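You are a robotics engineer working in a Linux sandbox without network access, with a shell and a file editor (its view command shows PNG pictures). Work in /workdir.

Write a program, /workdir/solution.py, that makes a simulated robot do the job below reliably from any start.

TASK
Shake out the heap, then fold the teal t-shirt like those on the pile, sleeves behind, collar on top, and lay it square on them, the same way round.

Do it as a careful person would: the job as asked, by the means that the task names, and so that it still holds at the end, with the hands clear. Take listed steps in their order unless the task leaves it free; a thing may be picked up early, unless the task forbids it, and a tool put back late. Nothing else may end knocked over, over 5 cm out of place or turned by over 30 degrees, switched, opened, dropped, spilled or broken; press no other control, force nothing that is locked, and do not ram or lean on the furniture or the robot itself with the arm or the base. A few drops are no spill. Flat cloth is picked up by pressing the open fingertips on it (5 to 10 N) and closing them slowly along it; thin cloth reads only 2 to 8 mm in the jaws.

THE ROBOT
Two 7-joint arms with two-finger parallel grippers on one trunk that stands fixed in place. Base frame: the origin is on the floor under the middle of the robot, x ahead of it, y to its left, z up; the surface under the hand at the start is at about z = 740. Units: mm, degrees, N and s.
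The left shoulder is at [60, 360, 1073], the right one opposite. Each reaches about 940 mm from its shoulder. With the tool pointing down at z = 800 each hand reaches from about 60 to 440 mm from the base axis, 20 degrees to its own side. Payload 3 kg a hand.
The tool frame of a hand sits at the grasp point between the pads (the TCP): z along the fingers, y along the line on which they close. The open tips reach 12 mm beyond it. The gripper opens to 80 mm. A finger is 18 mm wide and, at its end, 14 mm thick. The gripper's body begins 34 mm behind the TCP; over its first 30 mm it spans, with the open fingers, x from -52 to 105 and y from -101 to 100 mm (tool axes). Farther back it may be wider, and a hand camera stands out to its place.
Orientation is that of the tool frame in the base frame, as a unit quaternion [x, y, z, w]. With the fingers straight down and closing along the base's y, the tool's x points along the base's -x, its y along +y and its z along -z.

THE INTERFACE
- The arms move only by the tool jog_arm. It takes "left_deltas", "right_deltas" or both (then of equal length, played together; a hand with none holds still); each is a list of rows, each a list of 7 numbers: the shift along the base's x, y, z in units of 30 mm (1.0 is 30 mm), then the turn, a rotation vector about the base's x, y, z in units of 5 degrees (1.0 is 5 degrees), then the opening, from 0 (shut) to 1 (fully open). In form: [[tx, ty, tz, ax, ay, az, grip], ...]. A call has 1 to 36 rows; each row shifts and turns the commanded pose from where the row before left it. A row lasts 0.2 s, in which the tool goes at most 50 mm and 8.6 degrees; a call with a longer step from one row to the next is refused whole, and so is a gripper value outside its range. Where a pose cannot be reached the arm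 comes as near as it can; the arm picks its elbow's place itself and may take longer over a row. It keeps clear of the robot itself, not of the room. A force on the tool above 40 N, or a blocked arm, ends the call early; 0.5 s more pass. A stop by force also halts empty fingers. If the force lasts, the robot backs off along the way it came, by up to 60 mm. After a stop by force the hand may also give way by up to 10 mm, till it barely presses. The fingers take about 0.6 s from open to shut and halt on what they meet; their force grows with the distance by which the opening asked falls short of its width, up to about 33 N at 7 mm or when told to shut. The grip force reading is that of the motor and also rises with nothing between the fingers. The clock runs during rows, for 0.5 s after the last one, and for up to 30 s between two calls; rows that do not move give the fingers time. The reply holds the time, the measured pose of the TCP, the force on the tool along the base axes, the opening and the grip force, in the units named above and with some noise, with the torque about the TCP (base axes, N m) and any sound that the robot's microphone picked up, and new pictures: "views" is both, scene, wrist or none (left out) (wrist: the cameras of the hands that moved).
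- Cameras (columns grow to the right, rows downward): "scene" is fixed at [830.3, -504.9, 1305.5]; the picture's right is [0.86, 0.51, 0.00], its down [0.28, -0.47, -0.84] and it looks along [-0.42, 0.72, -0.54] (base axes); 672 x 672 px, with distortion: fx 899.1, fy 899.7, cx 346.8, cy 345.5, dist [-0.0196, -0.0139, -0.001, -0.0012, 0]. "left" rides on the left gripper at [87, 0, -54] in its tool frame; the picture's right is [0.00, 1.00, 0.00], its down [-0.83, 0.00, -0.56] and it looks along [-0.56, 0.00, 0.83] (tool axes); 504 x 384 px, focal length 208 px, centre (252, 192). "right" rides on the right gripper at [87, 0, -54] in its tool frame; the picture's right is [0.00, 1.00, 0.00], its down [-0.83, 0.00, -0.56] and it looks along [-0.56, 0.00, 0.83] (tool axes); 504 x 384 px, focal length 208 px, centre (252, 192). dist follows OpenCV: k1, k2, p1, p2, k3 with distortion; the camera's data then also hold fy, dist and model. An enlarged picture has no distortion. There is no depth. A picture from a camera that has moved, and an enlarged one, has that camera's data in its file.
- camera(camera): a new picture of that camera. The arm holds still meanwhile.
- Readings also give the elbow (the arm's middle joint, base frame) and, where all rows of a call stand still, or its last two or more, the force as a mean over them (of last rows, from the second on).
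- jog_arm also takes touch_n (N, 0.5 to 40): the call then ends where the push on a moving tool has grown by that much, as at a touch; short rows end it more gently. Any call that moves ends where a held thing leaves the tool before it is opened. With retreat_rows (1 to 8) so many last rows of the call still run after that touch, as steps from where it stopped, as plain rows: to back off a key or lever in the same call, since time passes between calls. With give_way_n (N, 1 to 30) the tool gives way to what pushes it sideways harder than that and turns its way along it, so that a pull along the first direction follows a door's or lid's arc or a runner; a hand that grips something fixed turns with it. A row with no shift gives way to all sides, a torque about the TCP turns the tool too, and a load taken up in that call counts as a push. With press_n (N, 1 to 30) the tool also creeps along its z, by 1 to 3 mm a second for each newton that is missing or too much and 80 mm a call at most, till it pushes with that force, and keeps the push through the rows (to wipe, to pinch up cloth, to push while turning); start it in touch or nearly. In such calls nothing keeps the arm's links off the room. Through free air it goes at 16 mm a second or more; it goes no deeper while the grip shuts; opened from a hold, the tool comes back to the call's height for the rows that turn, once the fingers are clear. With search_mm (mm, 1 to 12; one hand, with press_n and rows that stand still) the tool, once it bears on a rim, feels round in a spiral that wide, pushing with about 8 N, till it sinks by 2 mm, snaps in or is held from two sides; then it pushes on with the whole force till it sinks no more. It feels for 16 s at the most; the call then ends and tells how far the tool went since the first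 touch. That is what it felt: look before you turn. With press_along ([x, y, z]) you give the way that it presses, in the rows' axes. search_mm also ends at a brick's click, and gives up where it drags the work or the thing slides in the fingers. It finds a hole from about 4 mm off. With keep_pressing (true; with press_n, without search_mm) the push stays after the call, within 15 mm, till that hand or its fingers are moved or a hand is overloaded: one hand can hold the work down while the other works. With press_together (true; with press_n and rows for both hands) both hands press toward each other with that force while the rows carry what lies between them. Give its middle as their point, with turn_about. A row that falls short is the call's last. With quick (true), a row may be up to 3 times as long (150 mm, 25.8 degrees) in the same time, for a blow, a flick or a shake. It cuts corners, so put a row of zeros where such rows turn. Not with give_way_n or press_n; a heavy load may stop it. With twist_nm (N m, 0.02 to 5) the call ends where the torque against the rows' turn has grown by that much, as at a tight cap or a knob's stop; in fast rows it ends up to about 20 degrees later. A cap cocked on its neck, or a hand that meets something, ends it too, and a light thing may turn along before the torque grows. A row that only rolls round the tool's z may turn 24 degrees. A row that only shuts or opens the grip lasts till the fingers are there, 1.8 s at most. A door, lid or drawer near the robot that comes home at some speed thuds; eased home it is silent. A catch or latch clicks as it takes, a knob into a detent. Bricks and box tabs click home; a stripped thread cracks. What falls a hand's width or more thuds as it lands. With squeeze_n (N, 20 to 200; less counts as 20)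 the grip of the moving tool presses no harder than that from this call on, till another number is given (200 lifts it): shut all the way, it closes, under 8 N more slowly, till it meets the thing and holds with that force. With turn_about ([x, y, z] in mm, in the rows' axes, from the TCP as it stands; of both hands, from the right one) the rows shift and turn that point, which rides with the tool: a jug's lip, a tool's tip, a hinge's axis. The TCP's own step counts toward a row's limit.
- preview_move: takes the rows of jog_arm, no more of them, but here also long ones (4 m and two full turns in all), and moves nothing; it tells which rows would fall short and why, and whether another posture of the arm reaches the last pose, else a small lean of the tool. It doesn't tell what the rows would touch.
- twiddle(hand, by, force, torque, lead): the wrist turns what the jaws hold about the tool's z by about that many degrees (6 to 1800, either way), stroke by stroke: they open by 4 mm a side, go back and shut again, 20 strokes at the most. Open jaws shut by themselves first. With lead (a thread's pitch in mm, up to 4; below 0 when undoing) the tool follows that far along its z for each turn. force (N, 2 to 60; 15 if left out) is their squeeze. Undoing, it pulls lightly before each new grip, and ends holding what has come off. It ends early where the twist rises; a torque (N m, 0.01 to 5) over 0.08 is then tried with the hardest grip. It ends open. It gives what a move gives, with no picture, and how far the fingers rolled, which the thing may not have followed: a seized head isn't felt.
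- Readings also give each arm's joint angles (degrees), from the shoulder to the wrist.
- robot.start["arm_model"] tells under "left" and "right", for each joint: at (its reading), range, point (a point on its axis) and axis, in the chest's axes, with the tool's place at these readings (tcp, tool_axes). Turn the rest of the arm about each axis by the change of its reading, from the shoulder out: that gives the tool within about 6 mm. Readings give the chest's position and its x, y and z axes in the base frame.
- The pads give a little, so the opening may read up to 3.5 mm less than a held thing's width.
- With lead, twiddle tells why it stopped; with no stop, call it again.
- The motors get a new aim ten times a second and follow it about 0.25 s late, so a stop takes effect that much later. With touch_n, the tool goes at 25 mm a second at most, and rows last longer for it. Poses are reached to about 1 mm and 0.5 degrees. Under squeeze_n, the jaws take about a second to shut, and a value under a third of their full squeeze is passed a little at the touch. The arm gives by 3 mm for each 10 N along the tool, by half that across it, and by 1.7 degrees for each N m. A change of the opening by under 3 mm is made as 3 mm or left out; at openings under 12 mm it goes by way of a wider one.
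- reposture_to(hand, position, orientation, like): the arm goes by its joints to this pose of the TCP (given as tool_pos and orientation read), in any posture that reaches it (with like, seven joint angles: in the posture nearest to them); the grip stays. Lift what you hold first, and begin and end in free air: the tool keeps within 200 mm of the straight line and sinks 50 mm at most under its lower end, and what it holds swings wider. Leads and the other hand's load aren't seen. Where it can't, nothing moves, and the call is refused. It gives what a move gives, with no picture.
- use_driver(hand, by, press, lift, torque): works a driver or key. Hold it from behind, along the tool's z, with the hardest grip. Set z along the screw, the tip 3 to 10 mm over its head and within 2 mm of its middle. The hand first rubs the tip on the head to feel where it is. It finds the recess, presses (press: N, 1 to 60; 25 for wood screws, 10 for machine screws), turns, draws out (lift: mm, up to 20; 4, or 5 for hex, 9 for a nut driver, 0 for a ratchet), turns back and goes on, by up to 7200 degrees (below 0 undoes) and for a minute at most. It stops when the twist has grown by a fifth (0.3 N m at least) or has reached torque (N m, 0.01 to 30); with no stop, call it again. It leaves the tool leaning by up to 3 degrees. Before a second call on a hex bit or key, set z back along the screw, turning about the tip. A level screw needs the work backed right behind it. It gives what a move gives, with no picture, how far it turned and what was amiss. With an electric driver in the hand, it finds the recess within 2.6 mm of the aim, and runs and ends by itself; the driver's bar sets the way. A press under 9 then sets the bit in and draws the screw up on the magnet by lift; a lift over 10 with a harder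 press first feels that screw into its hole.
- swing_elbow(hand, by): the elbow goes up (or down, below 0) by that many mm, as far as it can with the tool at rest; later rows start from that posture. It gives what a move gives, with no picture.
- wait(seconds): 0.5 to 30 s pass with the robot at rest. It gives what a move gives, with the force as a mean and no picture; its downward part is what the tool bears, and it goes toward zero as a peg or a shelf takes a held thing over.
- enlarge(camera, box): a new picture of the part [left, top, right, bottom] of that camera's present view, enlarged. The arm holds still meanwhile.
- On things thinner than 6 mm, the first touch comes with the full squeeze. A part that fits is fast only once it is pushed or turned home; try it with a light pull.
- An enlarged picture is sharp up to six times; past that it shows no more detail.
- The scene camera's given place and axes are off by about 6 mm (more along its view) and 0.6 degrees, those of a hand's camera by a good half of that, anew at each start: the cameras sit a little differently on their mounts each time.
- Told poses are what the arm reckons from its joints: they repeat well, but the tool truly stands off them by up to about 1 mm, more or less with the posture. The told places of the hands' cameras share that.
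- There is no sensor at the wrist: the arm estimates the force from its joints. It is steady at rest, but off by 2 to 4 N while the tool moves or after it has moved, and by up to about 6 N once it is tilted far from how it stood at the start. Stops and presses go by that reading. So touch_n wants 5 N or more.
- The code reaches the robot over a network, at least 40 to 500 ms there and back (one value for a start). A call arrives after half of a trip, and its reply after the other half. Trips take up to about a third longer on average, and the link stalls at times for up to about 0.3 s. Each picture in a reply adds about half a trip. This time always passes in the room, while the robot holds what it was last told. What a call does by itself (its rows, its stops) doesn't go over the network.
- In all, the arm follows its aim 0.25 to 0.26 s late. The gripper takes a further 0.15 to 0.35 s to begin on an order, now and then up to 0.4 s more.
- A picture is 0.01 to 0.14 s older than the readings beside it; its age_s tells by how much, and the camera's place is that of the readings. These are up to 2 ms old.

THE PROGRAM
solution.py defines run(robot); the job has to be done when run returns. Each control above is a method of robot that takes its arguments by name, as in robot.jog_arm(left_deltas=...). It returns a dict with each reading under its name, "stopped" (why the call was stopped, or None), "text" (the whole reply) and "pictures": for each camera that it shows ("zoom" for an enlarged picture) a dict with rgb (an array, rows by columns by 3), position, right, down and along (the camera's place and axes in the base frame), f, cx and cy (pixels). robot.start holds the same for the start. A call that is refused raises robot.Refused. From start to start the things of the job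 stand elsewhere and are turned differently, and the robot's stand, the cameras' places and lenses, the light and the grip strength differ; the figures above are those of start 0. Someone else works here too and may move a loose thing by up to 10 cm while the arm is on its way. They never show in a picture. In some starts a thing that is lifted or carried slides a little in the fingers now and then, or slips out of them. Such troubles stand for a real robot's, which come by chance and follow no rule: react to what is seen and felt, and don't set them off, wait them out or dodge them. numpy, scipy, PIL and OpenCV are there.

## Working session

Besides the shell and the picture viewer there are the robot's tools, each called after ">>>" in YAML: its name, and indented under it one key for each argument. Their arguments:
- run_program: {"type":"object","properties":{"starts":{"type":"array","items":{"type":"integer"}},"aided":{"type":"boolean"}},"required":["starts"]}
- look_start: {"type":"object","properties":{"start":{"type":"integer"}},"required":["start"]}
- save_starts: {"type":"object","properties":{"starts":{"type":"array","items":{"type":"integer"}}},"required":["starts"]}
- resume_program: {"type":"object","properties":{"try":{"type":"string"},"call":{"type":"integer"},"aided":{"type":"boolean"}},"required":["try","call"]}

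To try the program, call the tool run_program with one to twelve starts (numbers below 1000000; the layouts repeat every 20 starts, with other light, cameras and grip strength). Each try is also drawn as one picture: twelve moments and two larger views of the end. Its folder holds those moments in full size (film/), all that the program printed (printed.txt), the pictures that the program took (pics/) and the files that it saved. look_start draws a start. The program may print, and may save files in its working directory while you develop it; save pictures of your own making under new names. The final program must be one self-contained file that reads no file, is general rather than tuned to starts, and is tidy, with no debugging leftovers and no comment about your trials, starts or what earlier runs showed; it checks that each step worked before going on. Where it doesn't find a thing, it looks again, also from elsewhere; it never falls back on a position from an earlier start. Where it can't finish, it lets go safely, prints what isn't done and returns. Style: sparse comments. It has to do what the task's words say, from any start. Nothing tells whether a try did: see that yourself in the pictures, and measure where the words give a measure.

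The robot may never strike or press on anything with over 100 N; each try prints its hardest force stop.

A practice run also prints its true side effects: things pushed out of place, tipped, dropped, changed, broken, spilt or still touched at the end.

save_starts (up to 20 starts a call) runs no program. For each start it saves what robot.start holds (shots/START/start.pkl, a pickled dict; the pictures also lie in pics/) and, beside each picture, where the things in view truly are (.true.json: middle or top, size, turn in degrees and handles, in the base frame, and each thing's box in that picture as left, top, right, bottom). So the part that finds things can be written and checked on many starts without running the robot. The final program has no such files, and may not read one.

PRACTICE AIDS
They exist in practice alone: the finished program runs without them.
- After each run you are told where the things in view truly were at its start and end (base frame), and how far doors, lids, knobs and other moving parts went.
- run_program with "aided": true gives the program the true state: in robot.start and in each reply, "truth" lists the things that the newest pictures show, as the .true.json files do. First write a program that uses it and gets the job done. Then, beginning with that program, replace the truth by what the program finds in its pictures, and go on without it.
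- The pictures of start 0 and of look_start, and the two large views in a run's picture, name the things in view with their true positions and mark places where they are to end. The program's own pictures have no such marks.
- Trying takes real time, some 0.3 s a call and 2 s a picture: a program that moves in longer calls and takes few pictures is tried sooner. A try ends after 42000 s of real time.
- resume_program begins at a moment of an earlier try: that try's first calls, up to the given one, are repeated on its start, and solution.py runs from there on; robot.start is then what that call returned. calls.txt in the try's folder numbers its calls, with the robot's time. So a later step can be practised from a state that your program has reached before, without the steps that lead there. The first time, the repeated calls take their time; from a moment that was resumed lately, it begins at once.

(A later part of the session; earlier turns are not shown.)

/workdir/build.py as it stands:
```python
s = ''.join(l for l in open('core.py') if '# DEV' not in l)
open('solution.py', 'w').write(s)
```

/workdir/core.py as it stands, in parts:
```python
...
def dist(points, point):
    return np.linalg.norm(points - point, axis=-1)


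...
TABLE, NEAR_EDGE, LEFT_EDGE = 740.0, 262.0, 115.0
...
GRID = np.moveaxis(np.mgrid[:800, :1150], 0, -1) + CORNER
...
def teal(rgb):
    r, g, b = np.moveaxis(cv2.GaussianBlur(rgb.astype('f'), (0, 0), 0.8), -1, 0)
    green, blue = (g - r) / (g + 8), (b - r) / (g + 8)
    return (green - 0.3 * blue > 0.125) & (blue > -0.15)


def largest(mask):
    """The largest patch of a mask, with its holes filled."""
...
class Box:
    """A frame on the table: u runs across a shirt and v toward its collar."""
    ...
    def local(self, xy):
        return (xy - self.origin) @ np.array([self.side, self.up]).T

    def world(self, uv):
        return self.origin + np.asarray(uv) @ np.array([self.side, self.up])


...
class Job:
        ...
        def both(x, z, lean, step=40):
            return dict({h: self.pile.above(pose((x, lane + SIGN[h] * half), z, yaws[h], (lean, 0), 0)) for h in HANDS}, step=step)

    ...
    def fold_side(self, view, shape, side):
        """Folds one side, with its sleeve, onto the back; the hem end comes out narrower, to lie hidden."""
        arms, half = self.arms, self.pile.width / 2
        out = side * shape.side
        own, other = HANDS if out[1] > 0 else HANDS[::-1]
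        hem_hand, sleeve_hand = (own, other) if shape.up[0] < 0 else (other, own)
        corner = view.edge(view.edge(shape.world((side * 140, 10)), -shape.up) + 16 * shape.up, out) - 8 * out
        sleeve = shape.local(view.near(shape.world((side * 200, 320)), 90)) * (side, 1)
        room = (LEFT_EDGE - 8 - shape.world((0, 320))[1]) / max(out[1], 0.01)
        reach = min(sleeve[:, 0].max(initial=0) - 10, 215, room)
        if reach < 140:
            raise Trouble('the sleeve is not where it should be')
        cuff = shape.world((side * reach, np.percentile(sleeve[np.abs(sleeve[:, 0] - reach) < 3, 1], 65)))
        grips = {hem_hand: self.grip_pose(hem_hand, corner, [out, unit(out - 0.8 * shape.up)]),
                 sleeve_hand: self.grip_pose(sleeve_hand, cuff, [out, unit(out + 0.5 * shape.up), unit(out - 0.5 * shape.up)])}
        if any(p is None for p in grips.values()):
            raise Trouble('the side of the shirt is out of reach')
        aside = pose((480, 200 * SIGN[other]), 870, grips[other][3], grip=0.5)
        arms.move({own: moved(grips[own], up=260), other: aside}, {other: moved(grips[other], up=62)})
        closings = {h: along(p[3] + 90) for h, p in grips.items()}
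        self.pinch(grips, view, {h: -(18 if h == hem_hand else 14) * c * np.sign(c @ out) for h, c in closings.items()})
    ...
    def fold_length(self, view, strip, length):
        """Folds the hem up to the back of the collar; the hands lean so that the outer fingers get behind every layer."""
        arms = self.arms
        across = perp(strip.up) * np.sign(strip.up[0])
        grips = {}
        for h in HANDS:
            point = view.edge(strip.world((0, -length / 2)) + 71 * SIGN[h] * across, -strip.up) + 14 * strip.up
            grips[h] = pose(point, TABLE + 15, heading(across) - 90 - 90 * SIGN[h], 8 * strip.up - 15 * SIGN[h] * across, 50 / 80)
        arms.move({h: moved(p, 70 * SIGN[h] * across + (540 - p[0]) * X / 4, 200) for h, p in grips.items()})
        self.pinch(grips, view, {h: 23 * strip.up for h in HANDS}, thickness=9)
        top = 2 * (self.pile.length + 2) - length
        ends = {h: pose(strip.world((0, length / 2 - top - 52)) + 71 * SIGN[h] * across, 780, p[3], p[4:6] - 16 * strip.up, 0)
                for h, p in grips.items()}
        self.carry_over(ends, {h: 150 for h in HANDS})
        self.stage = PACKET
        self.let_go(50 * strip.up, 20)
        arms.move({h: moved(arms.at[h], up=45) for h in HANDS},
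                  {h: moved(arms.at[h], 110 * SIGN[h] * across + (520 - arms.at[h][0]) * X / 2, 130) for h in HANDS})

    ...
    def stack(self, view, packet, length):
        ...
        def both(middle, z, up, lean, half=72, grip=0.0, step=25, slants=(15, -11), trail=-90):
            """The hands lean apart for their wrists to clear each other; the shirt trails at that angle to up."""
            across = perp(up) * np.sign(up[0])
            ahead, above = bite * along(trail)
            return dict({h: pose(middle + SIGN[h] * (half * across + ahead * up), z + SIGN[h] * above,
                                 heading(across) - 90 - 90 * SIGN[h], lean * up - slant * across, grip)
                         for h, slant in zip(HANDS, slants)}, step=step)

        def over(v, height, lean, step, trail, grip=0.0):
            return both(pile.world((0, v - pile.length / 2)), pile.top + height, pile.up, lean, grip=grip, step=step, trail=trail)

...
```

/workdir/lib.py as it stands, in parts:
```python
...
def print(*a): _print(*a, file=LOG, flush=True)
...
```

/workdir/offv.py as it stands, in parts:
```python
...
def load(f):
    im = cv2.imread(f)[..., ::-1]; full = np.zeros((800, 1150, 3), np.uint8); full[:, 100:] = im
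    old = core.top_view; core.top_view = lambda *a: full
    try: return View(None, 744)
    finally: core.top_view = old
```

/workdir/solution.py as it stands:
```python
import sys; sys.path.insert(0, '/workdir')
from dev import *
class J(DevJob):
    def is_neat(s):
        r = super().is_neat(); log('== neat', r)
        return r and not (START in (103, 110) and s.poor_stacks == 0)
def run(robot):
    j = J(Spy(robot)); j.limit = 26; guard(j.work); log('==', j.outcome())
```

```bash
cd /workdir; cp core.py core_v5.py; python3 - <<'E'
s=open('core.py').read()
def rep(a,b):
    global s
    assert s.count(a)==1,(a,s.count(a))
    s=s.replace(a,b)
rep('''        room = (LEFT_EDGE - 8''','''        sleeve = sleeve[sleeve[:, 1] > 300]
        room = (LEFT_EDGE - 8''')
rep('reach = min(sleeve[:, 0].max(initial=0) - 10, 215, room)','reach = min(sleeve[:, 0].max(initial=0) - (30 if self.failures else 10), 215, room)')
rep('cuff = shape.world((side * reach, np.percentile(sleeve[np.abs(sleeve[:, 0] - reach) < 3, 1], 65)))','cuff = shape.world((side * reach, np.median(sleeve[np.abs(sleeve[:, 0] - reach) < 3, 1])))')
rep('length / 2 - top - 52))','length / 2 - top - 47))')
rep('return both(pile.world((0, v - pile.length / 2)), pile.top + height','return both(pile.world((0, v - 6 - length / 2)), pile.top + height')
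open('core.py','w').write(s)
E
python3 - <<'E'
import glob,re,cv2,pickle,numpy as np
from core import *
# old against new sleeve grip on the stored views
rows=[]
for d in sorted(glob.glob('runs/037_*')+glob.glob('runs/039_*')):
    L=[l for l in open(d+'/log.txt') if l.startswith('==')]
    for i,l in enumerate(L):
        if l.startswith('== front False') and 'spread' in L[i-1]:
            k=int(L[i-1][6:8])
            for kk,side in ((k,1),(k+1,-1)):
                o,up,*_=pickle.load(open(f'{d}/top{kk:02d}.pkl','rb')); b=Box(o,up)
                p=GRID[:,100:][largest(teal(cv2.imread(f'{d}/top{kk:02d}.png')[...,::-1]))]
                side*=int(np.sign(b.side[1]))
                s=b.local(p[dist(p,b.world((side*200,320)))<90])*(side,1)
                r0=min(s[:,0].max()-10,215); v0=np.percentile(s[np.abs(s[:,0]-r0)<3,1],65)
                s=s[s[:,1]>300]; r1=min(s[:,0].max()-10,215); v1=np.median(s[np.abs(s[:,0]-r1)<3,1])
                rows.append((r0,v0,r1,v1))
R=np.array(rows); print(len(R)); print(np.percentile(R,[0,10,50,90,100],0).round()); print(R[np.abs(R[:,1]-R[:,3])>12].round())
E
```

```text
62
[[178. 298. 174. 310.]
 [185. 304. 184. 318.]
 [196. 325. 193. 332.]
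 [202. 335. 201. 337.]
 [206. 352. 205. 346.]]
[[185. 313. 183. 326.]
 [200. 309. 194. 332.]
 [197. 306. 191. 331.]
 [191. 315. 185. 334.]
 [200. 298. 191. 333.]
 [196. 319. 192. 333.]
 [200. 303. 199. 316.]
 [197. 310. 192. 333.]
 [204. 304. 201. 324.]
 [199. 298. 192. 328.]]
```

```bash
cd /workdir; D=/workdir/runs/037_start99; python3 mock.py $D/top0{0,1,2,3,4,5,6,7,8}.png 2>&1 | cut -c1-120 | tail -8; python3 build.py; python3 -m pyflakes solution.py 2>&1 | head; grep -n '#' solution.py | grep -v -- '-----' | cut -c1-170; awk 'length>130' solution.py | wc -l; awk 'length>125 {print FILENAME": "FNR": "length}' solution.py | wc -l; grep -n 'open(\|import\|print' solution.py; sed -n '/def is_neat/,$p' solution.py
```

```text
== slid to 465 -372 dir 8 (aim 465 -372 8) []
== top07 area 34 168.0 211.9
== swing 0.7 sides 120 -118 w 3.0 3.0 None
== top08 area 30 off 0 -2 turn 1 161.8 196.8 edges 6 14 -10 -16 stick 6
== TROUBLE the shirt does not lie neatly on the pile
== limit
== limit
Letting go to look again: the shirt does not lie neatly on the pile.
python3.13: No module named pyflakes
47:LANE = -112.0  # y of the strip of table that both hands reach
194:CORNER = V(200, -900)  # top views have a pixel a millimetre, rows along x and columns along y
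417:        self.shift = V(0, 0)  # of the shirt that shows on top
455:STACKING_PLACE = V(465, -372)  # where both hands reach over the pile
537:        self.pile = Pile(box, width + 10, length + 14, top + 8, colour)  # its edges are rounded and its middle bulges
613:        if bare:  # fingertips that straddle the cloth would judder on the table
778:            # with its right sleeve taken to the left, it comes down the other way up
877:        bite = 0.0  # how much deeper than the mean the left hand holds the fold
896:        self.stage = LOOSE  # if it drops on the way, it has to be folded anew
3
12
2:from contextlib import suppress
4:import cv2
5:import numpy as np
6:from scipy.optimize import minimize
7:from scipy.spatial.transform import Rotation
1005:            print(f'Letting go to look again: {trouble}.')
1033:    print(job.outcome())
    def is_neat(self):
        """Whether the shirt has the size of the pile, lies square on it and shows its collar at the right end."""
        pile = self.pile
        self.arms.home()
        self.arms.move({'right': looking_down(pile.origin, 1170)})
        view = self.view(pile.top + 12)
        box, width, length = rectangle(view.points, pile.up)
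        pile.shift = pile.local(box.origin)
        size = V(pile.width, pile.length)
        edges = np.percentile(pile.local(view.points), [0.1, 99.9], 0) - np.outer([-0.5, 0.5], size)
        sticking_out = np.percentile(np.abs(box.local(view.points)[:, 0]), 99.9) - width / 2
        beyond = (np.abs(box.local(GRID)) - V(width, length) / 2).max(-1)
        uncovered = largest((dist(chroma(top_view(view.wide, pile.top)), pile.colour) < 0.17) & (np.abs(beyond - 70) < 50))
        return (np.abs([*(V(width, length) - size), *edges.ravel()]).max() < 19 + 2 * self.poor_stacks
                and sticking_out < 11 + self.poor_stacks and uncovered.sum() < 300
                and self.shows_front(view, box.world((0, length / 2 + 3)), box.up))

    # ------------------------------------------------------------ the order of work

    def return_pile(self):
        pile = self.pile
        for _ in range(3):
            if abs(pile.origin[1] - pile.home.origin[1]) > 18:
                self.slide_pile(pile.home.origin, heading(pile.home.up), slack=10)
        if dist(pile.origin, pile.home.origin) > 45:
            raise Trouble('the pile is not back in its place')

    def finish(self):
        """A poor stack is folded anew, twice at the most; then the pile goes back to its place."""
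        if self.stage == STACKED and not self.is_neat():
            self.poor_stacks += 1
            if self.poor_stacks < 3:
                self.stage, self.pile.shift = LOOSE, V(0, 0)
                raise Trouble('the shirt does not lie neatly on the pile')
        self.stage = CHECKED
        self.return_pile()
        self.stage = DONE

    def step(self):
        """Looks at the shirt and takes it one stage on; a fold that went wrong is shaken out again."""
        pile = self.pile
        if self.stage >= STACKED:
            return self.finish()
        view = self.look(TABLE + (4, 6, 8, 20)[self.stage])
        if self.stage == HALF:
            middle = view.centre - 38 * self.side * perp(self.up)
            shape = view.refine(*middle, heading(self.up), 90 + 90 * self.side, -pile.width / 2)
            if shape.misfit < 0.09 and abs(shape.depth(V(self.side * pile.width / 2, 220))) < 22:
                return self.fold_side(view, shape, -self.side)
        elif self.stage in (STRIP, PACKET):
            box, width, length = rectangle(view.points, self.up)
            if self.stage == STRIP and abs(width - pile.width) < 25 and abs(length - COLLAR[1]) < 35:
                return self.fold_length(view, box, length)
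            if self.stage == PACKET and abs(width - pile.width) < 25 and abs(length - pile.length) < 30:
                self.check_pile()
                if pile.origin[1] < STACKING_PLACE[1] - 18:
                    return self.slide_pile(STACKING_PLACE, wrap(8, heading(pile.up), 180))
                return self.stack(view, box, length)
        self.stage = LOOSE
        shape = self.spread(view)
        if shape is not None:
            self.up, self.side = shape.up, int(np.sign(shape.side[1]))
            self.fold_side(view, shape, self.side)

    def clear_away(self, hands):
        """Opens these hands and takes them up together, then apart."""
        arms = self.arms
        lift = max(0, *(TABLE + 100 - arms.at[h][2] for h in hands))
        for up in (0, lift):
            with suppress(Trouble):
                arms.move({h: moved(arms.at[h], up=up, grip=max(arms.at[h][6], 0.5)) for h in hands})
        with suppress(Trouble):
            arms.move({h: moved(p, V((520 - p[0]) / 2, SIGN[h] * np.clip(380 - SIGN[h] * p[1], 0, 200)), np.clip(1000 - p[2], 0, 130))
                       for h, p in arms.at.items() if h in hands})

    def put_down(self):
        """Lays whatever hangs from the hands in the lane, and lets go."""
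        arms = self.arms
        carrying = {h: p for h, p in arms.at.items() if arms.holds(h) and p[2] > TABLE + 130}
        if len(carrying) == 1:
            self.clear_away([h for h in HANDS if h not in carrying])
        if carrying:
            middle = np.mean([p[:2] for p in carrying.values()], 0)
            with suppress(Trouble):
                arms.move({h: moved(p, V(600, LANE) - middle, max(0, 1100 - p[2])) for h, p in carrying.items()},
                          {h: self.pile.above(moved(p, V(440, LANE) - middle, TABLE + 100 - p[2])) for h, p in carrying.items()})
        self.clear_away(HANDS)

    def attempt(self, action):
        """Carries out the action; if it goes wrong, the hands let go and rise."""
        try:
            action()
            self.failures = 0
        except (Trouble, ValueError, IndexError) as trouble:
            print(f'Letting go to look again: {trouble}.')
            self.put_down()
            self.failures += 1

    def work(self):
        for _ in range(48):
            self.attempt(self.step if self.pile else self.find_pile)
            if self.stage == DONE or self.failures == 8:
                break
            if self.failures == 4 and self.stage < CHECKED:
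                self.stage = LOOSE
        if self.pile and self.stage < CHECKED:
            self.attempt(self.return_pile)
        self.arms.home()

    def outcome(self):
        if self.stage < STACKED:
            return 'Not done: the shirt is not folded and on the pile.'
        if self.stage == STACKED or self.poor_stacks == 3:
            return 'Not done: the shirt lies on the pile, but not neatly.'
        if self.stage == CHECKED:
            return 'Not done: the shirt lies folded on the pile, but the pile is not back in its place.'
        return 'The shirt lies folded on the pile.'


def run(robot):
    job = Job(robot)
    job.work()
    print(job.outcome())
```

```bash
cd /workdir; awk 'length>120 && !/# DEV/ {print FNR": "$0}' core.py; python3 - <<'E'
import ast,re
src=open('solution.py').read(); t=ast.parse(src)
names=[n.name for n in ast.walk(t) if isinstance(n,(ast.FunctionDef,ast.ClassDef))]+[x.id for n in t.body if isinstance(n,ast.Assign) for tt in n.targets for x in ast.walk(tt) if isinstance(x,ast.Name)]
print('unused:',[n for n in set(names) if len(re.findall(r'\b'+n+r'\b',src))<2])
E
```

```text
144:                 max(np.linalg.norm(d[:3]) / leg.get('step', 45), np.linalg.norm(d[3:6]) / 8) for d in change.values()))))
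266:             around = np.array([dark[i - 24:i + 25, j - 24:j + 25] for i, j in np.int32(np.c_[40.5 - arc[:, 1], 110.5 + arc[:, 0]])])
343:         parts = [cv2.warpAffine(PATTERN, np.c_[a, t + (348, 78)] / CELL, (n, n), flags=cv2.INTER_LINEAR | cv2.WARP_INVERSE_MAP)
363:         self.coarse = cv2.warpAffine(cv2.blur(self.mask.astype('f'), (5, 5)), np.float32([[CELL, 0, column], [0, CELL, row]]),
426:         """Poses along an arc that leads close to this place and direction, and how far right of its middle to push the pile."""
434:         poses = [Box(self.origin + t * chord - perp(chord) * np.radians(turn) * t * (1 - t) / 2, along(first + t * turn))
616:         arms.move(dict({h: moved(arms.at[h], slides[h], grip=0) for h in grips}, rows=7), **({} if bare else {'press_n': 7}))
662:             return dict({h: self.pile.above(pose((x, lane + SIGN[h] * half), z, yaws[h], (lean, 0), 0)) for h in HANDS}, step=step)
682:         arms.move({'right': pose((520, -560), 1050, 45), 'left': moved(grip, 150 * Y, 260)}, {'left': moved(grip, up=200)})
704:         picture = arms.move({'left': pose((x, -140), TABLE + length + 15, 0, (10, 0), 0), 'right': pose((500, -430), 1000, 90)},
785:         sleeves = self.sleeve_grips(view, shape) if shape.misfit < 0.12 and self.lays < 3 and self.failures < 3 else None
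826:                  sleeve_hand: self.grip_pose(sleeve_hand, cuff, [out, unit(out + 0.5 * shape.up), unit(out - 0.5 * shape.up)])}
845:         """Folds the hem up to the back of the collar; the hands lean so that the outer fingers get behind every layer."""
851:             grips[h] = pose(point, TABLE + 15, heading(across) - 90 - 90 * SIGN[h], 8 * strip.up - 15 * SIGN[h] * across, 50 / 80)
855:         ends = {h: pose(strip.world((0, length / 2 - top - 47)) + 71 * SIGN[h] * across, 780, p[3], p[4:6] - 16 * strip.up, 0)
891:             return both(pile.world((0, v - 6 - length / 2)), pile.top + height, pile.up, lean, grip=grip, step=step, trail=trail)
926:         uncovered = largest((dist(chroma(top_view(view.wide, pile.top)), pile.colour) < 0.17) & (np.abs(beyond - 70) < 50))
989:             arms.move({h: moved(p, V((520 - p[0]) / 2, SIGN[h] * np.clip(380 - SIGN[h] * p[1], 0, 200)), np.clip(1000 - p[2], 0, 130))
1002:                           {h: self.pile.above(moved(p, V(440, LANE) - middle, TABLE + 100 - p[2])) for h, p in carrying.items()})
unused: ['run']
```

```bash
cd /workdir && awk 'length>120 && !/# DEV/ {print FILENAME":"FNR": "$0}' core.py; wc -l core.py solution.py; cat build.py
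```

```text
core.py:144:                 max(np.linalg.norm(d[:3]) / leg.get('step', 45), np.linalg.norm(d[3:6]) / 8) for d in change.values()))))
core.py:266:             around = np.array([dark[i - 24:i + 25, j - 24:j + 25] for i, j in np.int32(np.c_[40.5 - arc[:, 1], 110.5 + arc[:, 0]])])
core.py:343:         parts = [cv2.warpAffine(PATTERN, np.c_[a, t + (348, 78)] / CELL, (n, n), flags=cv2.INTER_LINEAR | cv2.WARP_INVERSE_MAP)
core.py:363:         self.coarse = cv2.warpAffine(cv2.blur(self.mask.astype('f'), (5, 5)), np.float32([[CELL, 0, column], [0, CELL, row]]),
core.py:426:         """Poses along an arc that leads close to this place and direction, and how far right of its middle to push the pile."""
core.py:434:         poses = [Box(self.origin + t * chord - perp(chord) * np.radians(turn) * t * (1 - t) / 2, along(first + t * turn))
core.py:616:         arms.move(dict({h: moved(arms.at[h], slides[h], grip=0) for h in grips}, rows=7), **({} if bare else {'press_n': 7}))
core.py:662:             return dict({h: self.pile.above(pose((x, lane + SIGN[h] * half), z, yaws[h], (lean, 0), 0)) for h in HANDS}, step=step)
core.py:682:         arms.move({'right': pose((520, -560), 1050, 45), 'left': moved(grip, 150 * Y, 260)}, {'left': moved(grip, up=200)})
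core.py:704:         picture = arms.move({'left': pose((x, -140), TABLE + length + 15, 0, (10, 0), 0), 'right': pose((500, -430), 1000, 90)},
core.py:785:         sleeves = self.sleeve_grips(view, shape) if shape.misfit < 0.12 and self.lays < 3 and self.failures < 3 else None
core.py:826:                  sleeve_hand: self.grip_pose(sleeve_hand, cuff, [out, unit(out + 0.5 * shape.up), unit(out - 0.5 * shape.up)])}
core.py:845:         """Folds the hem up to the back of the collar; the hands lean so that the outer fingers get behind every layer."""
core.py:851:             grips[h] = pose(point, TABLE + 15, heading(across) - 90 - 90 * SIGN[h], 8 * strip.up - 15 * SIGN[h] * across, 50 / 80)
core.py:855:         ends = {h: pose(strip.world((0, length / 2 - top - 47)) + 71 * SIGN[h] * across, 780, p[3], p[4:6] - 16 * strip.up, 0)
core.py:891:             return both(pile.world((0, v - 6 - length / 2)), pile.top + height, pile.up, lean, grip=grip, step=step, trail=trail)
core.py:926:         uncovered = largest((dist(chroma(top_view(view.wide, pile.top)), pile.colour) < 0.17) & (np.abs(beyond - 70) < 50))
core.py:989:             arms.move({h: moved(p, V((520 - p[0]) / 2, SIGN[h] * np.clip(380 - SIGN[h] * p[1], 0, 200)), np.clip(1000 - p[2], 0, 130))
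core.py:1002:                           {h: self.pile.above(moved(p, V(440, LANE) - middle, TABLE + 100 - p[2])) for h, p in carrying.items()})
  1040 core.py
  1033 solution.py
  2073 total
s = ''.join(l for l in open('core.py') if '# DEV' not in l)
open('solution.py', 'w').write(s)
```

```bash
cd /workdir && sed -n 1,420p core.py
```

```text
"""Shake out a heaped teal t-shirt, fold it like those on the pile and lay it on them."""
from contextlib import suppress

import cv2
import numpy as np
from scipy.optimize import minimize
from scipy.spatial.transform import Rotation


def V(*values):
    return np.array(values, float)


def unit(v):
    return v / np.linalg.norm(v)


def along(degrees):
    return V(np.cos(np.radians(degrees)), np.sin(np.radians(degrees)))


def heading(v):
    return np.degrees(np.arctan2(v[1], v[0]))


def perp(v):
    return V(-v[1], v[0])


def wrap(angle, middle, period=360):
    return middle + (angle - middle + period / 2) % period - period / 2


def dist(points, point):
    return np.linalg.norm(points - point, axis=-1)


class Trouble(Exception):
    """A step did not work, so the scene has to be looked at again."""


# ---------------------------------------------------------------- the workplace and the hands

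HANDS = ('left', 'right')
SIGN = {'left': 1, 'right': -1}
TABLE, NEAR_EDGE, LEFT_EDGE = 740.0, 262.0, 115.0
LANE = -112.0  # y of the strip of table that both hands reach
X, Y = V(1, 0), V(0, 1)
DOWN = Rotation.from_quat([0, 1, 0, 0])
CAMERA = V(87, 0, -54)
HULL = np.array([(x, y, z) for x in (-52, 0, 35) for y in range(-101, 102, 20) for z in (-34, -64)]
                + [(x, y, z) for x, z in ((70, -60), (105, -40), (118, -61)) for y in (-22, 0, 22)]
                + [(x, y, 12) for x in (-9, 9) for y in (-38, 0, 38)], float)


def pose(xy, z, yaw=0.0, lean=(0, 0), grip=1.0):
    """A hand's place, its turn, the degrees its fingers point toward x and y, and its opening."""
    return V(*xy, z, yaw, *lean, grip)


def moved(p, by=(0, 0), up=0.0, grip=None):
    return pose(p[:2] + by, p[2] + up, p[3], p[4:6], p[6] if grip is None else grip)


def leaning(lean):
    return Rotation.from_rotvec(np.radians([lean[1], -lean[0], 0]))


def attitude(p):
    return leaning(p[4:6]) * Rotation.from_euler('z', p[3], degrees=True) * DOWN


def hull(p):
    return p[:3] + attitude(p).apply(HULL)


def outward(hand, xy):
    return xy - V(60, 360 * SIGN[hand])


def easy_yaw(hand, xy):
    """The middle of the wrist's range at this place."""
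    return heading(outward(hand, xy)) - 45 * SIGN[hand]


def extension(hand, p):
    """How far the wrist is from the shoulder."""
    fingers = attitude(p).apply([0, 0, 1])
    arm = p[:3] - 210 * fingers - (60, 360 * SIGN[hand], 1073)
    return np.linalg.norm(arm - 88 * unit(arm - fingers * (arm @ fingers)))


def reaches(hand, p):
    return 240 < extension(hand, p) < 690 and abs(p[3] - easy_yaw(hand, p[:2])) < 150


def eased(hand, p):
    """The pose, leaning as much as it takes to be reached."""
    for _ in range(15):
        excess = extension(hand, p) - np.clip(extension(hand, p), 230, 700)
        if excess == 0:
            break
        p = pose(p[:2], p[2], p[3], p[4:6] + 2 * np.sign(excess) * unit(outward(hand, p[:2])), p[6])
    return p


def looking_down(xy, z, tilt=0.0):
    p = pose(xy, z, 0, (tilt - 34, 0))
    p[:3] -= attitude(p).apply(CAMERA)
    return p


HOME = {'left': pose((560, 300), 1080), 'right': looking_down((520, -100), 1240, 12.5)}
HOME_JOINTS = {'left': [7, -2, 0, 118, 0, 60, 7], 'right': [22, 18, 0, 80, 8, 96, 24]}


class Arms:
    def __init__(self, robot):
        self.robot = robot
        self.at = {h: pose((0, 0), 0, grip=float(robot.start[h + '_grip_width'] > 20)) for h in HANDS}
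        self.note(robot.start)

    def note(self, reply):
        self.reply = reply
        for h in HANDS:
            x, y, z = reply[h + '_tool_pos']
            turn = Rotation.from_quat(reply[h + '_orientation'])
            fingers = turn.apply([0, 0, 1])
            lean = fingers[:2] / (np.linalg.norm(fingers[:2]) + 1e-9) * np.degrees(np.arccos(min(1, -fingers[2])))
            yaw = np.degrees((leaning(lean).inv() * turn * DOWN.inv()).as_rotvec()[2])
            self.at[h] = pose((x, y), z, wrap(yaw, easy_yaw(h, V(x, y))), lean, self.at[h][6])

    def holds(self, hand):
        return self.at[hand][6] == 0 and self.reply[hand + '_grip_width'] > 0.6

    def move(self, *legs, views='none', **options):
        """Each leg gives poses by hand, and either its rows or its step in mm a row."""
        hands = [h for h in HANDS if any(h in leg for leg in legs)]
        track = [{h: self.at[h] for h in hands}]
        for leg in legs:
            start = track[-1]
            change = {h: eased(h, leg[h]) - start[h] if h in leg else np.zeros(7) for h in hands}
            count = leg.get('rows') or int(np.ceil(max(1, *(
                max(np.linalg.norm(d[:3]) / leg.get('step', 45), np.linalg.norm(d[3:6]) / 8) for d in change.values()))))
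            track += [{h: start[h] + change[h] * ((k + 1) / count) for h in hands} for k in range(count)]
        for first in range(0, len(track) - 1, 36):
            part = track[first:first + 37]
            rows = {h + '_deltas': [
                [*((b[h] - a[h])[:3] / 30).tolist(),
                 *(np.degrees((attitude(b[h]) * attitude(a[h]).inv()).as_rotvec()) / 5).tolist(),
                 float(np.clip(b[h][6], 0, 1))] for a, b in zip(part, part[1:])] for h in hands}
            carrying = [h for h in hands if self.holds(h) and all(p[h][6] == 0 for p in part)]
            try:
                reply = self.robot.jog_arm(views=views if part[-1] is track[-1] else 'none', **rows, **options)
            except self.robot.Refused as refusal:
                raise Trouble(f'move refused: {refusal}')
            for h in hands:
                self.at[h] = part[-1][h]
            self.note(reply)
            if reply['stopped']:
                raise Trouble(f"move stopped: {reply['stopped']}")
            for h in hands:
                miss = (self.at[h] - part[-1][h])[:2 if 'press_n' in options else 3]
                if np.linalg.norm(miss) > 14:
                    raise Trouble(f'the {h} hand fell short')
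            for h in carrying:
                if not self.holds(h):
                    raise Trouble(f'the cloth slipped from the {h} hand')
        return reply

    def reposture(self, hand):
        p = HOME[hand]
        try:
            self.note(self.robot.reposture_to(hand=hand, position=p[:3].tolist(), like=HOME_JOINTS[hand],
                                              orientation=attitude(p).as_quat().tolist()))
        except self.robot.Refused:
            pass

    def home(self):
        with suppress(Trouble):
            self.move(HOME)
        for h in HANDS:
            if abs(self.reply[h + '_joint angles'][2]) > 22 or dist(self.at[h][:4], HOME[h][:4]) > 20:
                self.reposture(h)

    def shake(self, hands, stroke):
        top = {h: self.at[h] for h in hands}
        low = {h: moved(p, up=-stroke) for h, p in top.items()}
        self.move(*[dict(leg, rows=1) for leg in (low, top) * 2], quick=True)


# ---------------------------------------------------------------- pictures

CORNER = V(200, -900)  # top views have a pixel a millimetre, rows along x and columns along y
GRID = np.moveaxis(np.mgrid[:800, :1150], 0, -1) + CORNER
ON_TABLE = (GRID[..., 0] > NEAR_EDGE - 25) & (GRID[..., 1] < LEFT_EDGE + 45)


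def project(picture, xy, z):
    d = np.concatenate([xy, np.full(xy.shape[:-1] + (1,), z)], -1) - picture['position']
    depth = np.maximum(d @ picture['along'], 1)
    return (picture['cx'] + picture['f'] * (d @ picture['right']) / depth,
            picture['cy'] + picture['f'] * (d @ picture['down']) / depth)


def top_view(picture, z, grid=GRID):
    u, v = project(picture, grid, z)
    return cv2.remap(picture['rgb'], u.astype('f'), v.astype('f'), cv2.INTER_CUBIC)


def teal_points(picture, axis, at):
    """Where the rays to the shirt meet the plane on which that coordinate has that value."""
    v, u = np.nonzero(largest(teal(picture['rgb'])))
    rays = picture['along'] + np.outer((u - picture['cx']) / picture['f'], picture['right']) \
        + np.outer((v - picture['cy']) / picture['f'], picture['down'])
    gap = at - picture['position'][axis]
    rays = rays[rays[:, axis] * np.sign(gap) > 0.1]
    if len(rays) < 300:
        raise Trouble('the shirt does not hang where it should')
    return picture['position'] + rays * gap / rays[:, [axis]]


def teal(rgb):
    r, g, b = np.moveaxis(cv2.GaussianBlur(rgb.astype('f'), (0, 0), 0.8), -1, 0)
    green, blue = (g - r) / (g + 8), (b - r) / (g + 8)
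    return (green - 0.3 * blue > 0.125) & (blue > -0.15)


def largest(mask):
    """The largest patch of a mask, with its holes filled."""
    mask = cv2.morphologyEx(mask.astype(np.uint8), cv2.MORPH_OPEN, np.ones((3, 3), np.uint8))
    rims = cv2.findContours(mask, cv2.RETR_EXTERNAL, cv2.CHAIN_APPROX_NONE)[0]
    patch = np.zeros_like(mask)
    if rims:
        cv2.fillPoly(patch, [max(rims, key=cv2.contourArea)], 1)
    return patch > 0


def chroma(rgb):
    logs = np.log(cv2.GaussianBlur(rgb.astype('f'), (0, 0), 1.5) + 8)
    return np.dstack([logs[..., 0] - logs[..., 1], (logs[..., 2] - logs[..., 1]) / 2])


def top_of_pile(rgb):
    """The patch that has the colour of the middle of the largest other thing on the table."""
    seen = (GRID[..., 0] > NEAR_EDGE + 10) & (GRID[..., 1] < LEFT_EDGE - 10) & (rgb.max(2) > 25) & ~teal(rgb)
    colour = chroma(rgb)
    thing = largest(seen & (dist(colour, np.median(colour[seen], 0)) > 0.2))
    if thing.sum() < 15000:
        return np.zeros_like(thing)
    depth = cv2.distanceTransform(thing.astype(np.uint8), cv2.DIST_L2, 3)
    return largest(seen & (dist(colour, np.median(colour[depth > 0.7 * depth.max()], 0)) < 0.17))


def neckline(picture, z, collar, up):
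    """How clearly the deep front neckline shows below this point."""
    v, u = np.mgrid[40:-120:-1, -110:111]
    patch = top_view(picture, z, collar + u[..., None] * perp(up) + v[..., None] * up)
    grey = np.log(patch.astype('f').sum(2) + 10)
    dark = np.clip(cv2.GaussianBlur(grey, (0, 0), 4) - cv2.GaussianBlur(grey, (0, 0), 1.2), -0.04, 0.04)
    t = np.linspace(-0.92, 0.92, 100)
    best = 0.0
    for turn in range(-18, 19, 6):
        for width, depth in ((52, 52), (58, 46), (58, 54), (64, 48)):
            arc = np.outer(width * t, along(turn)) + np.outer(depth * np.abs(t) ** 2.3 - 65, along(turn + 90))
            around = np.array([dark[i - 24:i + 25, j - 24:j + 25] for i, j in np.int32(np.c_[40.5 - arc[:, 1], 110.5 + arc[:, 0]])])
            best = max(best, around.reshape(5, 20, 49, 49).mean(1).min(0).max() / 0.04)
    return best


class Box:
    """A frame on the table: u runs across a shirt and v toward its collar."""

    def __init__(self, origin, up):
        self.origin, self.up, self.side = origin, up, -perp(up)

    def local(self, xy):
        return (xy - self.origin) @ np.array([self.side, self.up]).T

    def world(self, uv):
        return self.origin + np.asarray(uv) @ np.array([self.side, self.up])


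def rectangle(points, toward):
    """The frame, width and length of an oblong patch; v is the axis nearest to toward."""
    box = Box(points.mean(0), toward)
    for _ in range(3):
        u, v = box.local(points).T
        stations = np.linspace(*np.percentile(v, [14, 80]), 12)
        edges = np.array([(u[near].min(), u[near].max()) for near in np.abs(v - stations[:, None]) < 4])
        slope, offset = np.polyfit(stations, edges.mean(1), 1)
        box = Box(box.world((offset, sum(np.percentile(v, [0.2, 99.8])) / 2)), unit(box.up + slope * box.side))
    return box, float(np.median(np.diff(edges))), float(np.ptp(np.percentile(v, [0.2, 99.8])))


# ---------------------------------------------------------------- the shirt's outline

HEM, ARMPIT, SHOULDER, COLLAR = V(159, 0), V(163, 256), V(138, 396), V(53, 440)
CUFF = V(195, 239), V(246, 324)
CELL = 5.0


def draw_pattern():
    """Layers: the body, the body with its sleeves, and where loose sleeves may lie."""
    half = [HEM, ARMPIT, SHOULDER, V(62, 428), COLLAR, V(0, 427)]
    layers = np.zeros((3, 600, 700), np.uint8)
    for s in (1, -1):
        for layer, outline in ((0, half + [V(0, 0)]), (1, half + [V(0, 0)]), (1, [ARMPIT, *CUFF, SHOULDER])):
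            cv2.fillPoly(layers[layer], [np.int32(np.array(outline) * (s, 1) + (350, 80))], 1)
        cv2.circle(layers[2], (350 + s * 185, 390), 95, 1, -1)
    return cv2.resize(np.dstack(layers).astype('f'), None, fx=1 / CELL, fy=1 / CELL, interpolation=cv2.INTER_AREA)


PATTERN = draw_pattern()


class Shape(Box):
    """The pattern lying on the table, with at most one straight fold."""

    def __init__(self, x, y, turn, fold_turn=90.0, fold_at=-500.0):
        super().__init__(V(x, y) - 220 * along(turn), along(turn))
        self.normal = along(fold_turn)
        self.offset = fold_at + 220 * self.normal[1]
        self.misfit = np.inf

    def depth(self, uv):
        return uv @ self.normal - self.offset

    def mirrored(self, uv):
        return uv - 2 * self.depth(uv) * self.normal

    def place(self, uv):
        return self.world(uv if self.depth(uv) > 0 else self.mirrored(uv))

    def is_bare(self, uv):
        """Whether the other side of the fold leaves this point of the pattern free."""
        column, row = np.int32((self.mirrored(uv) + (350, 80)) / CELL)
        return not (0 <= row < PATTERN.shape[0] and 0 <= column < PATTERN.shape[1] and PATTERN[row, column, 0] > 0.5)

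    def draw(self, corner, n):
        axes, shift = np.array([self.side, self.up])[:, ::-1] * CELL, self.local(corner)
        flip = np.eye(2) - 2 * np.outer(self.normal, self.normal)
        parts = [cv2.warpAffine(PATTERN, np.c_[a, t + (348, 78)] / CELL, (n, n), flags=cv2.INTER_LINEAR | cv2.WARP_INVERSE_MAP)
                 for a, t in ((axes, shift), (flip @ axes, self.mirrored(shift)))]
        gx, gy, base = np.float32([*(self.normal @ axes), self.depth(shift)]) / CELL
        k = np.arange(n, dtype='f')
        return np.maximum(*parts) * np.clip(gx * k + gy * k[:, None] + base + 0.5, 0, 1)[..., None]


class View:
    """The shirt's silhouette as seen from above."""
    N = 128

    def __init__(self, picture, z):
        self.picture, self.z = picture, z
        self.mask = largest(teal(top_view(picture, z)) & ON_TABLE)
        self.points = GRID[self.mask]
        if len(self.points) < 4000:
            raise Trouble('the shirt is not in sight')
        self.centre = self.points.mean(0)
        self.corner = self.centre - CELL * self.N / 2
        row, column = self.corner - CORNER
        self.coarse = cv2.warpAffine(cv2.blur(self.mask.astype('f'), (5, 5)), np.float32([[CELL, 0, column], [0, CELL, row]]),
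                                     (self.N, self.N), flags=cv2.INTER_LINEAR | cv2.WARP_INVERSE_MAP)
        self.area = len(self.points) / CELL ** 2

    def misfit(self, params):
        body, whole, loose = np.moveaxis(Shape(*params).draw(self.corner, self.N), -1, 0)
        wrong = np.abs(self.coarse - whole) * (1 - 0.7 * loose * (1 - body))
        return float(wrong.sum() + self.area - self.coarse.sum()) / self.area

    def refine(self, *params):
        simplex = np.vstack([params, params + np.diag([10, 10, 5, 5, 10][:len(params)])])
        result = minimize(self.misfit, params, method='Nelder-Mead',
                          options=dict(initial_simplex=simplex, xatol=0.5, fatol=3e-4, maxfev=350))
        shape = Shape(*result.x)
        shape.misfit = result.fun
        return shape

    def fit_flat(self):
        turns = sorted(range(0, 360, 10), key=lambda turn: self.misfit((*self.centre, turn)))
        return min((self.refine(*self.centre, turn) for turn in turns[:3]), key=lambda s: s.misfit)

    def fit_folded(self):
        """Tries every fold of the pattern along each long edge of the silhouette."""
        rim = cv2.approxPolyDP(cv2.convexHull(self.points.astype('f')), 14, True)[:, 0].astype(float)
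        edges = sorted(zip(rim, np.roll(rim, -1, 0)), key=lambda e: -dist(*e))[:4]
        inward = [heading(perp(b - a) * np.sign(perp(b - a) @ (self.centre - a))) for a, b in edges]
        cells = (np.moveaxis(np.mgrid[:self.N, :self.N], 0, -1) - self.N / 2) * CELL
        seeds = []
        for fold in [(turn, at) for turn in range(0, 360, 10) for at in range(-200, 21, 20)]:
            whole = Shape(0, 0, 0, *fold).draw(cells[0, 0], self.N)[..., 1]
            if 0.8 < whole.sum() / self.area < 1.3:
                a, b = np.tensordot(whole, cells, 2) / whole.sum()
                for turn in np.array(inward) - fold[0] + 90:
                    seeds.append((*(self.centre - a * along(turn) - b * along(turn + 90)), turn, *fold))
        shapes = [self.refine(*seed) for seed in sorted(seeds, key=self.misfit)[:4]]
        return min(shapes + [Shape(0, 0, 0)], key=lambda s: s.misfit)

    def near(self, point, radius):
        return self.points[dist(self.points, point) < radius]

    def edge(self, point, out, reach=45):
        """Where a line through the point leaves the cloth."""
        d = self.near(point, reach) - point
        d = d[np.abs(d @ perp(out)) < 5]
        if not len(d):
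            raise Trouble('no cloth where its edge should be')
        return point + out * (d @ out).max()


class Pile(Box):
    def __init__(self, box, width, length, top, colour):
        super().__init__(box.origin, box.up)
        self.width, self.length, self.top, self.colour = width, length, top, colour
        self.home = box
        self.shift = V(0, 0)  # of the shirt that shows on top

    def place(self, box):
        super().__init__(box.origin, box.up)
```

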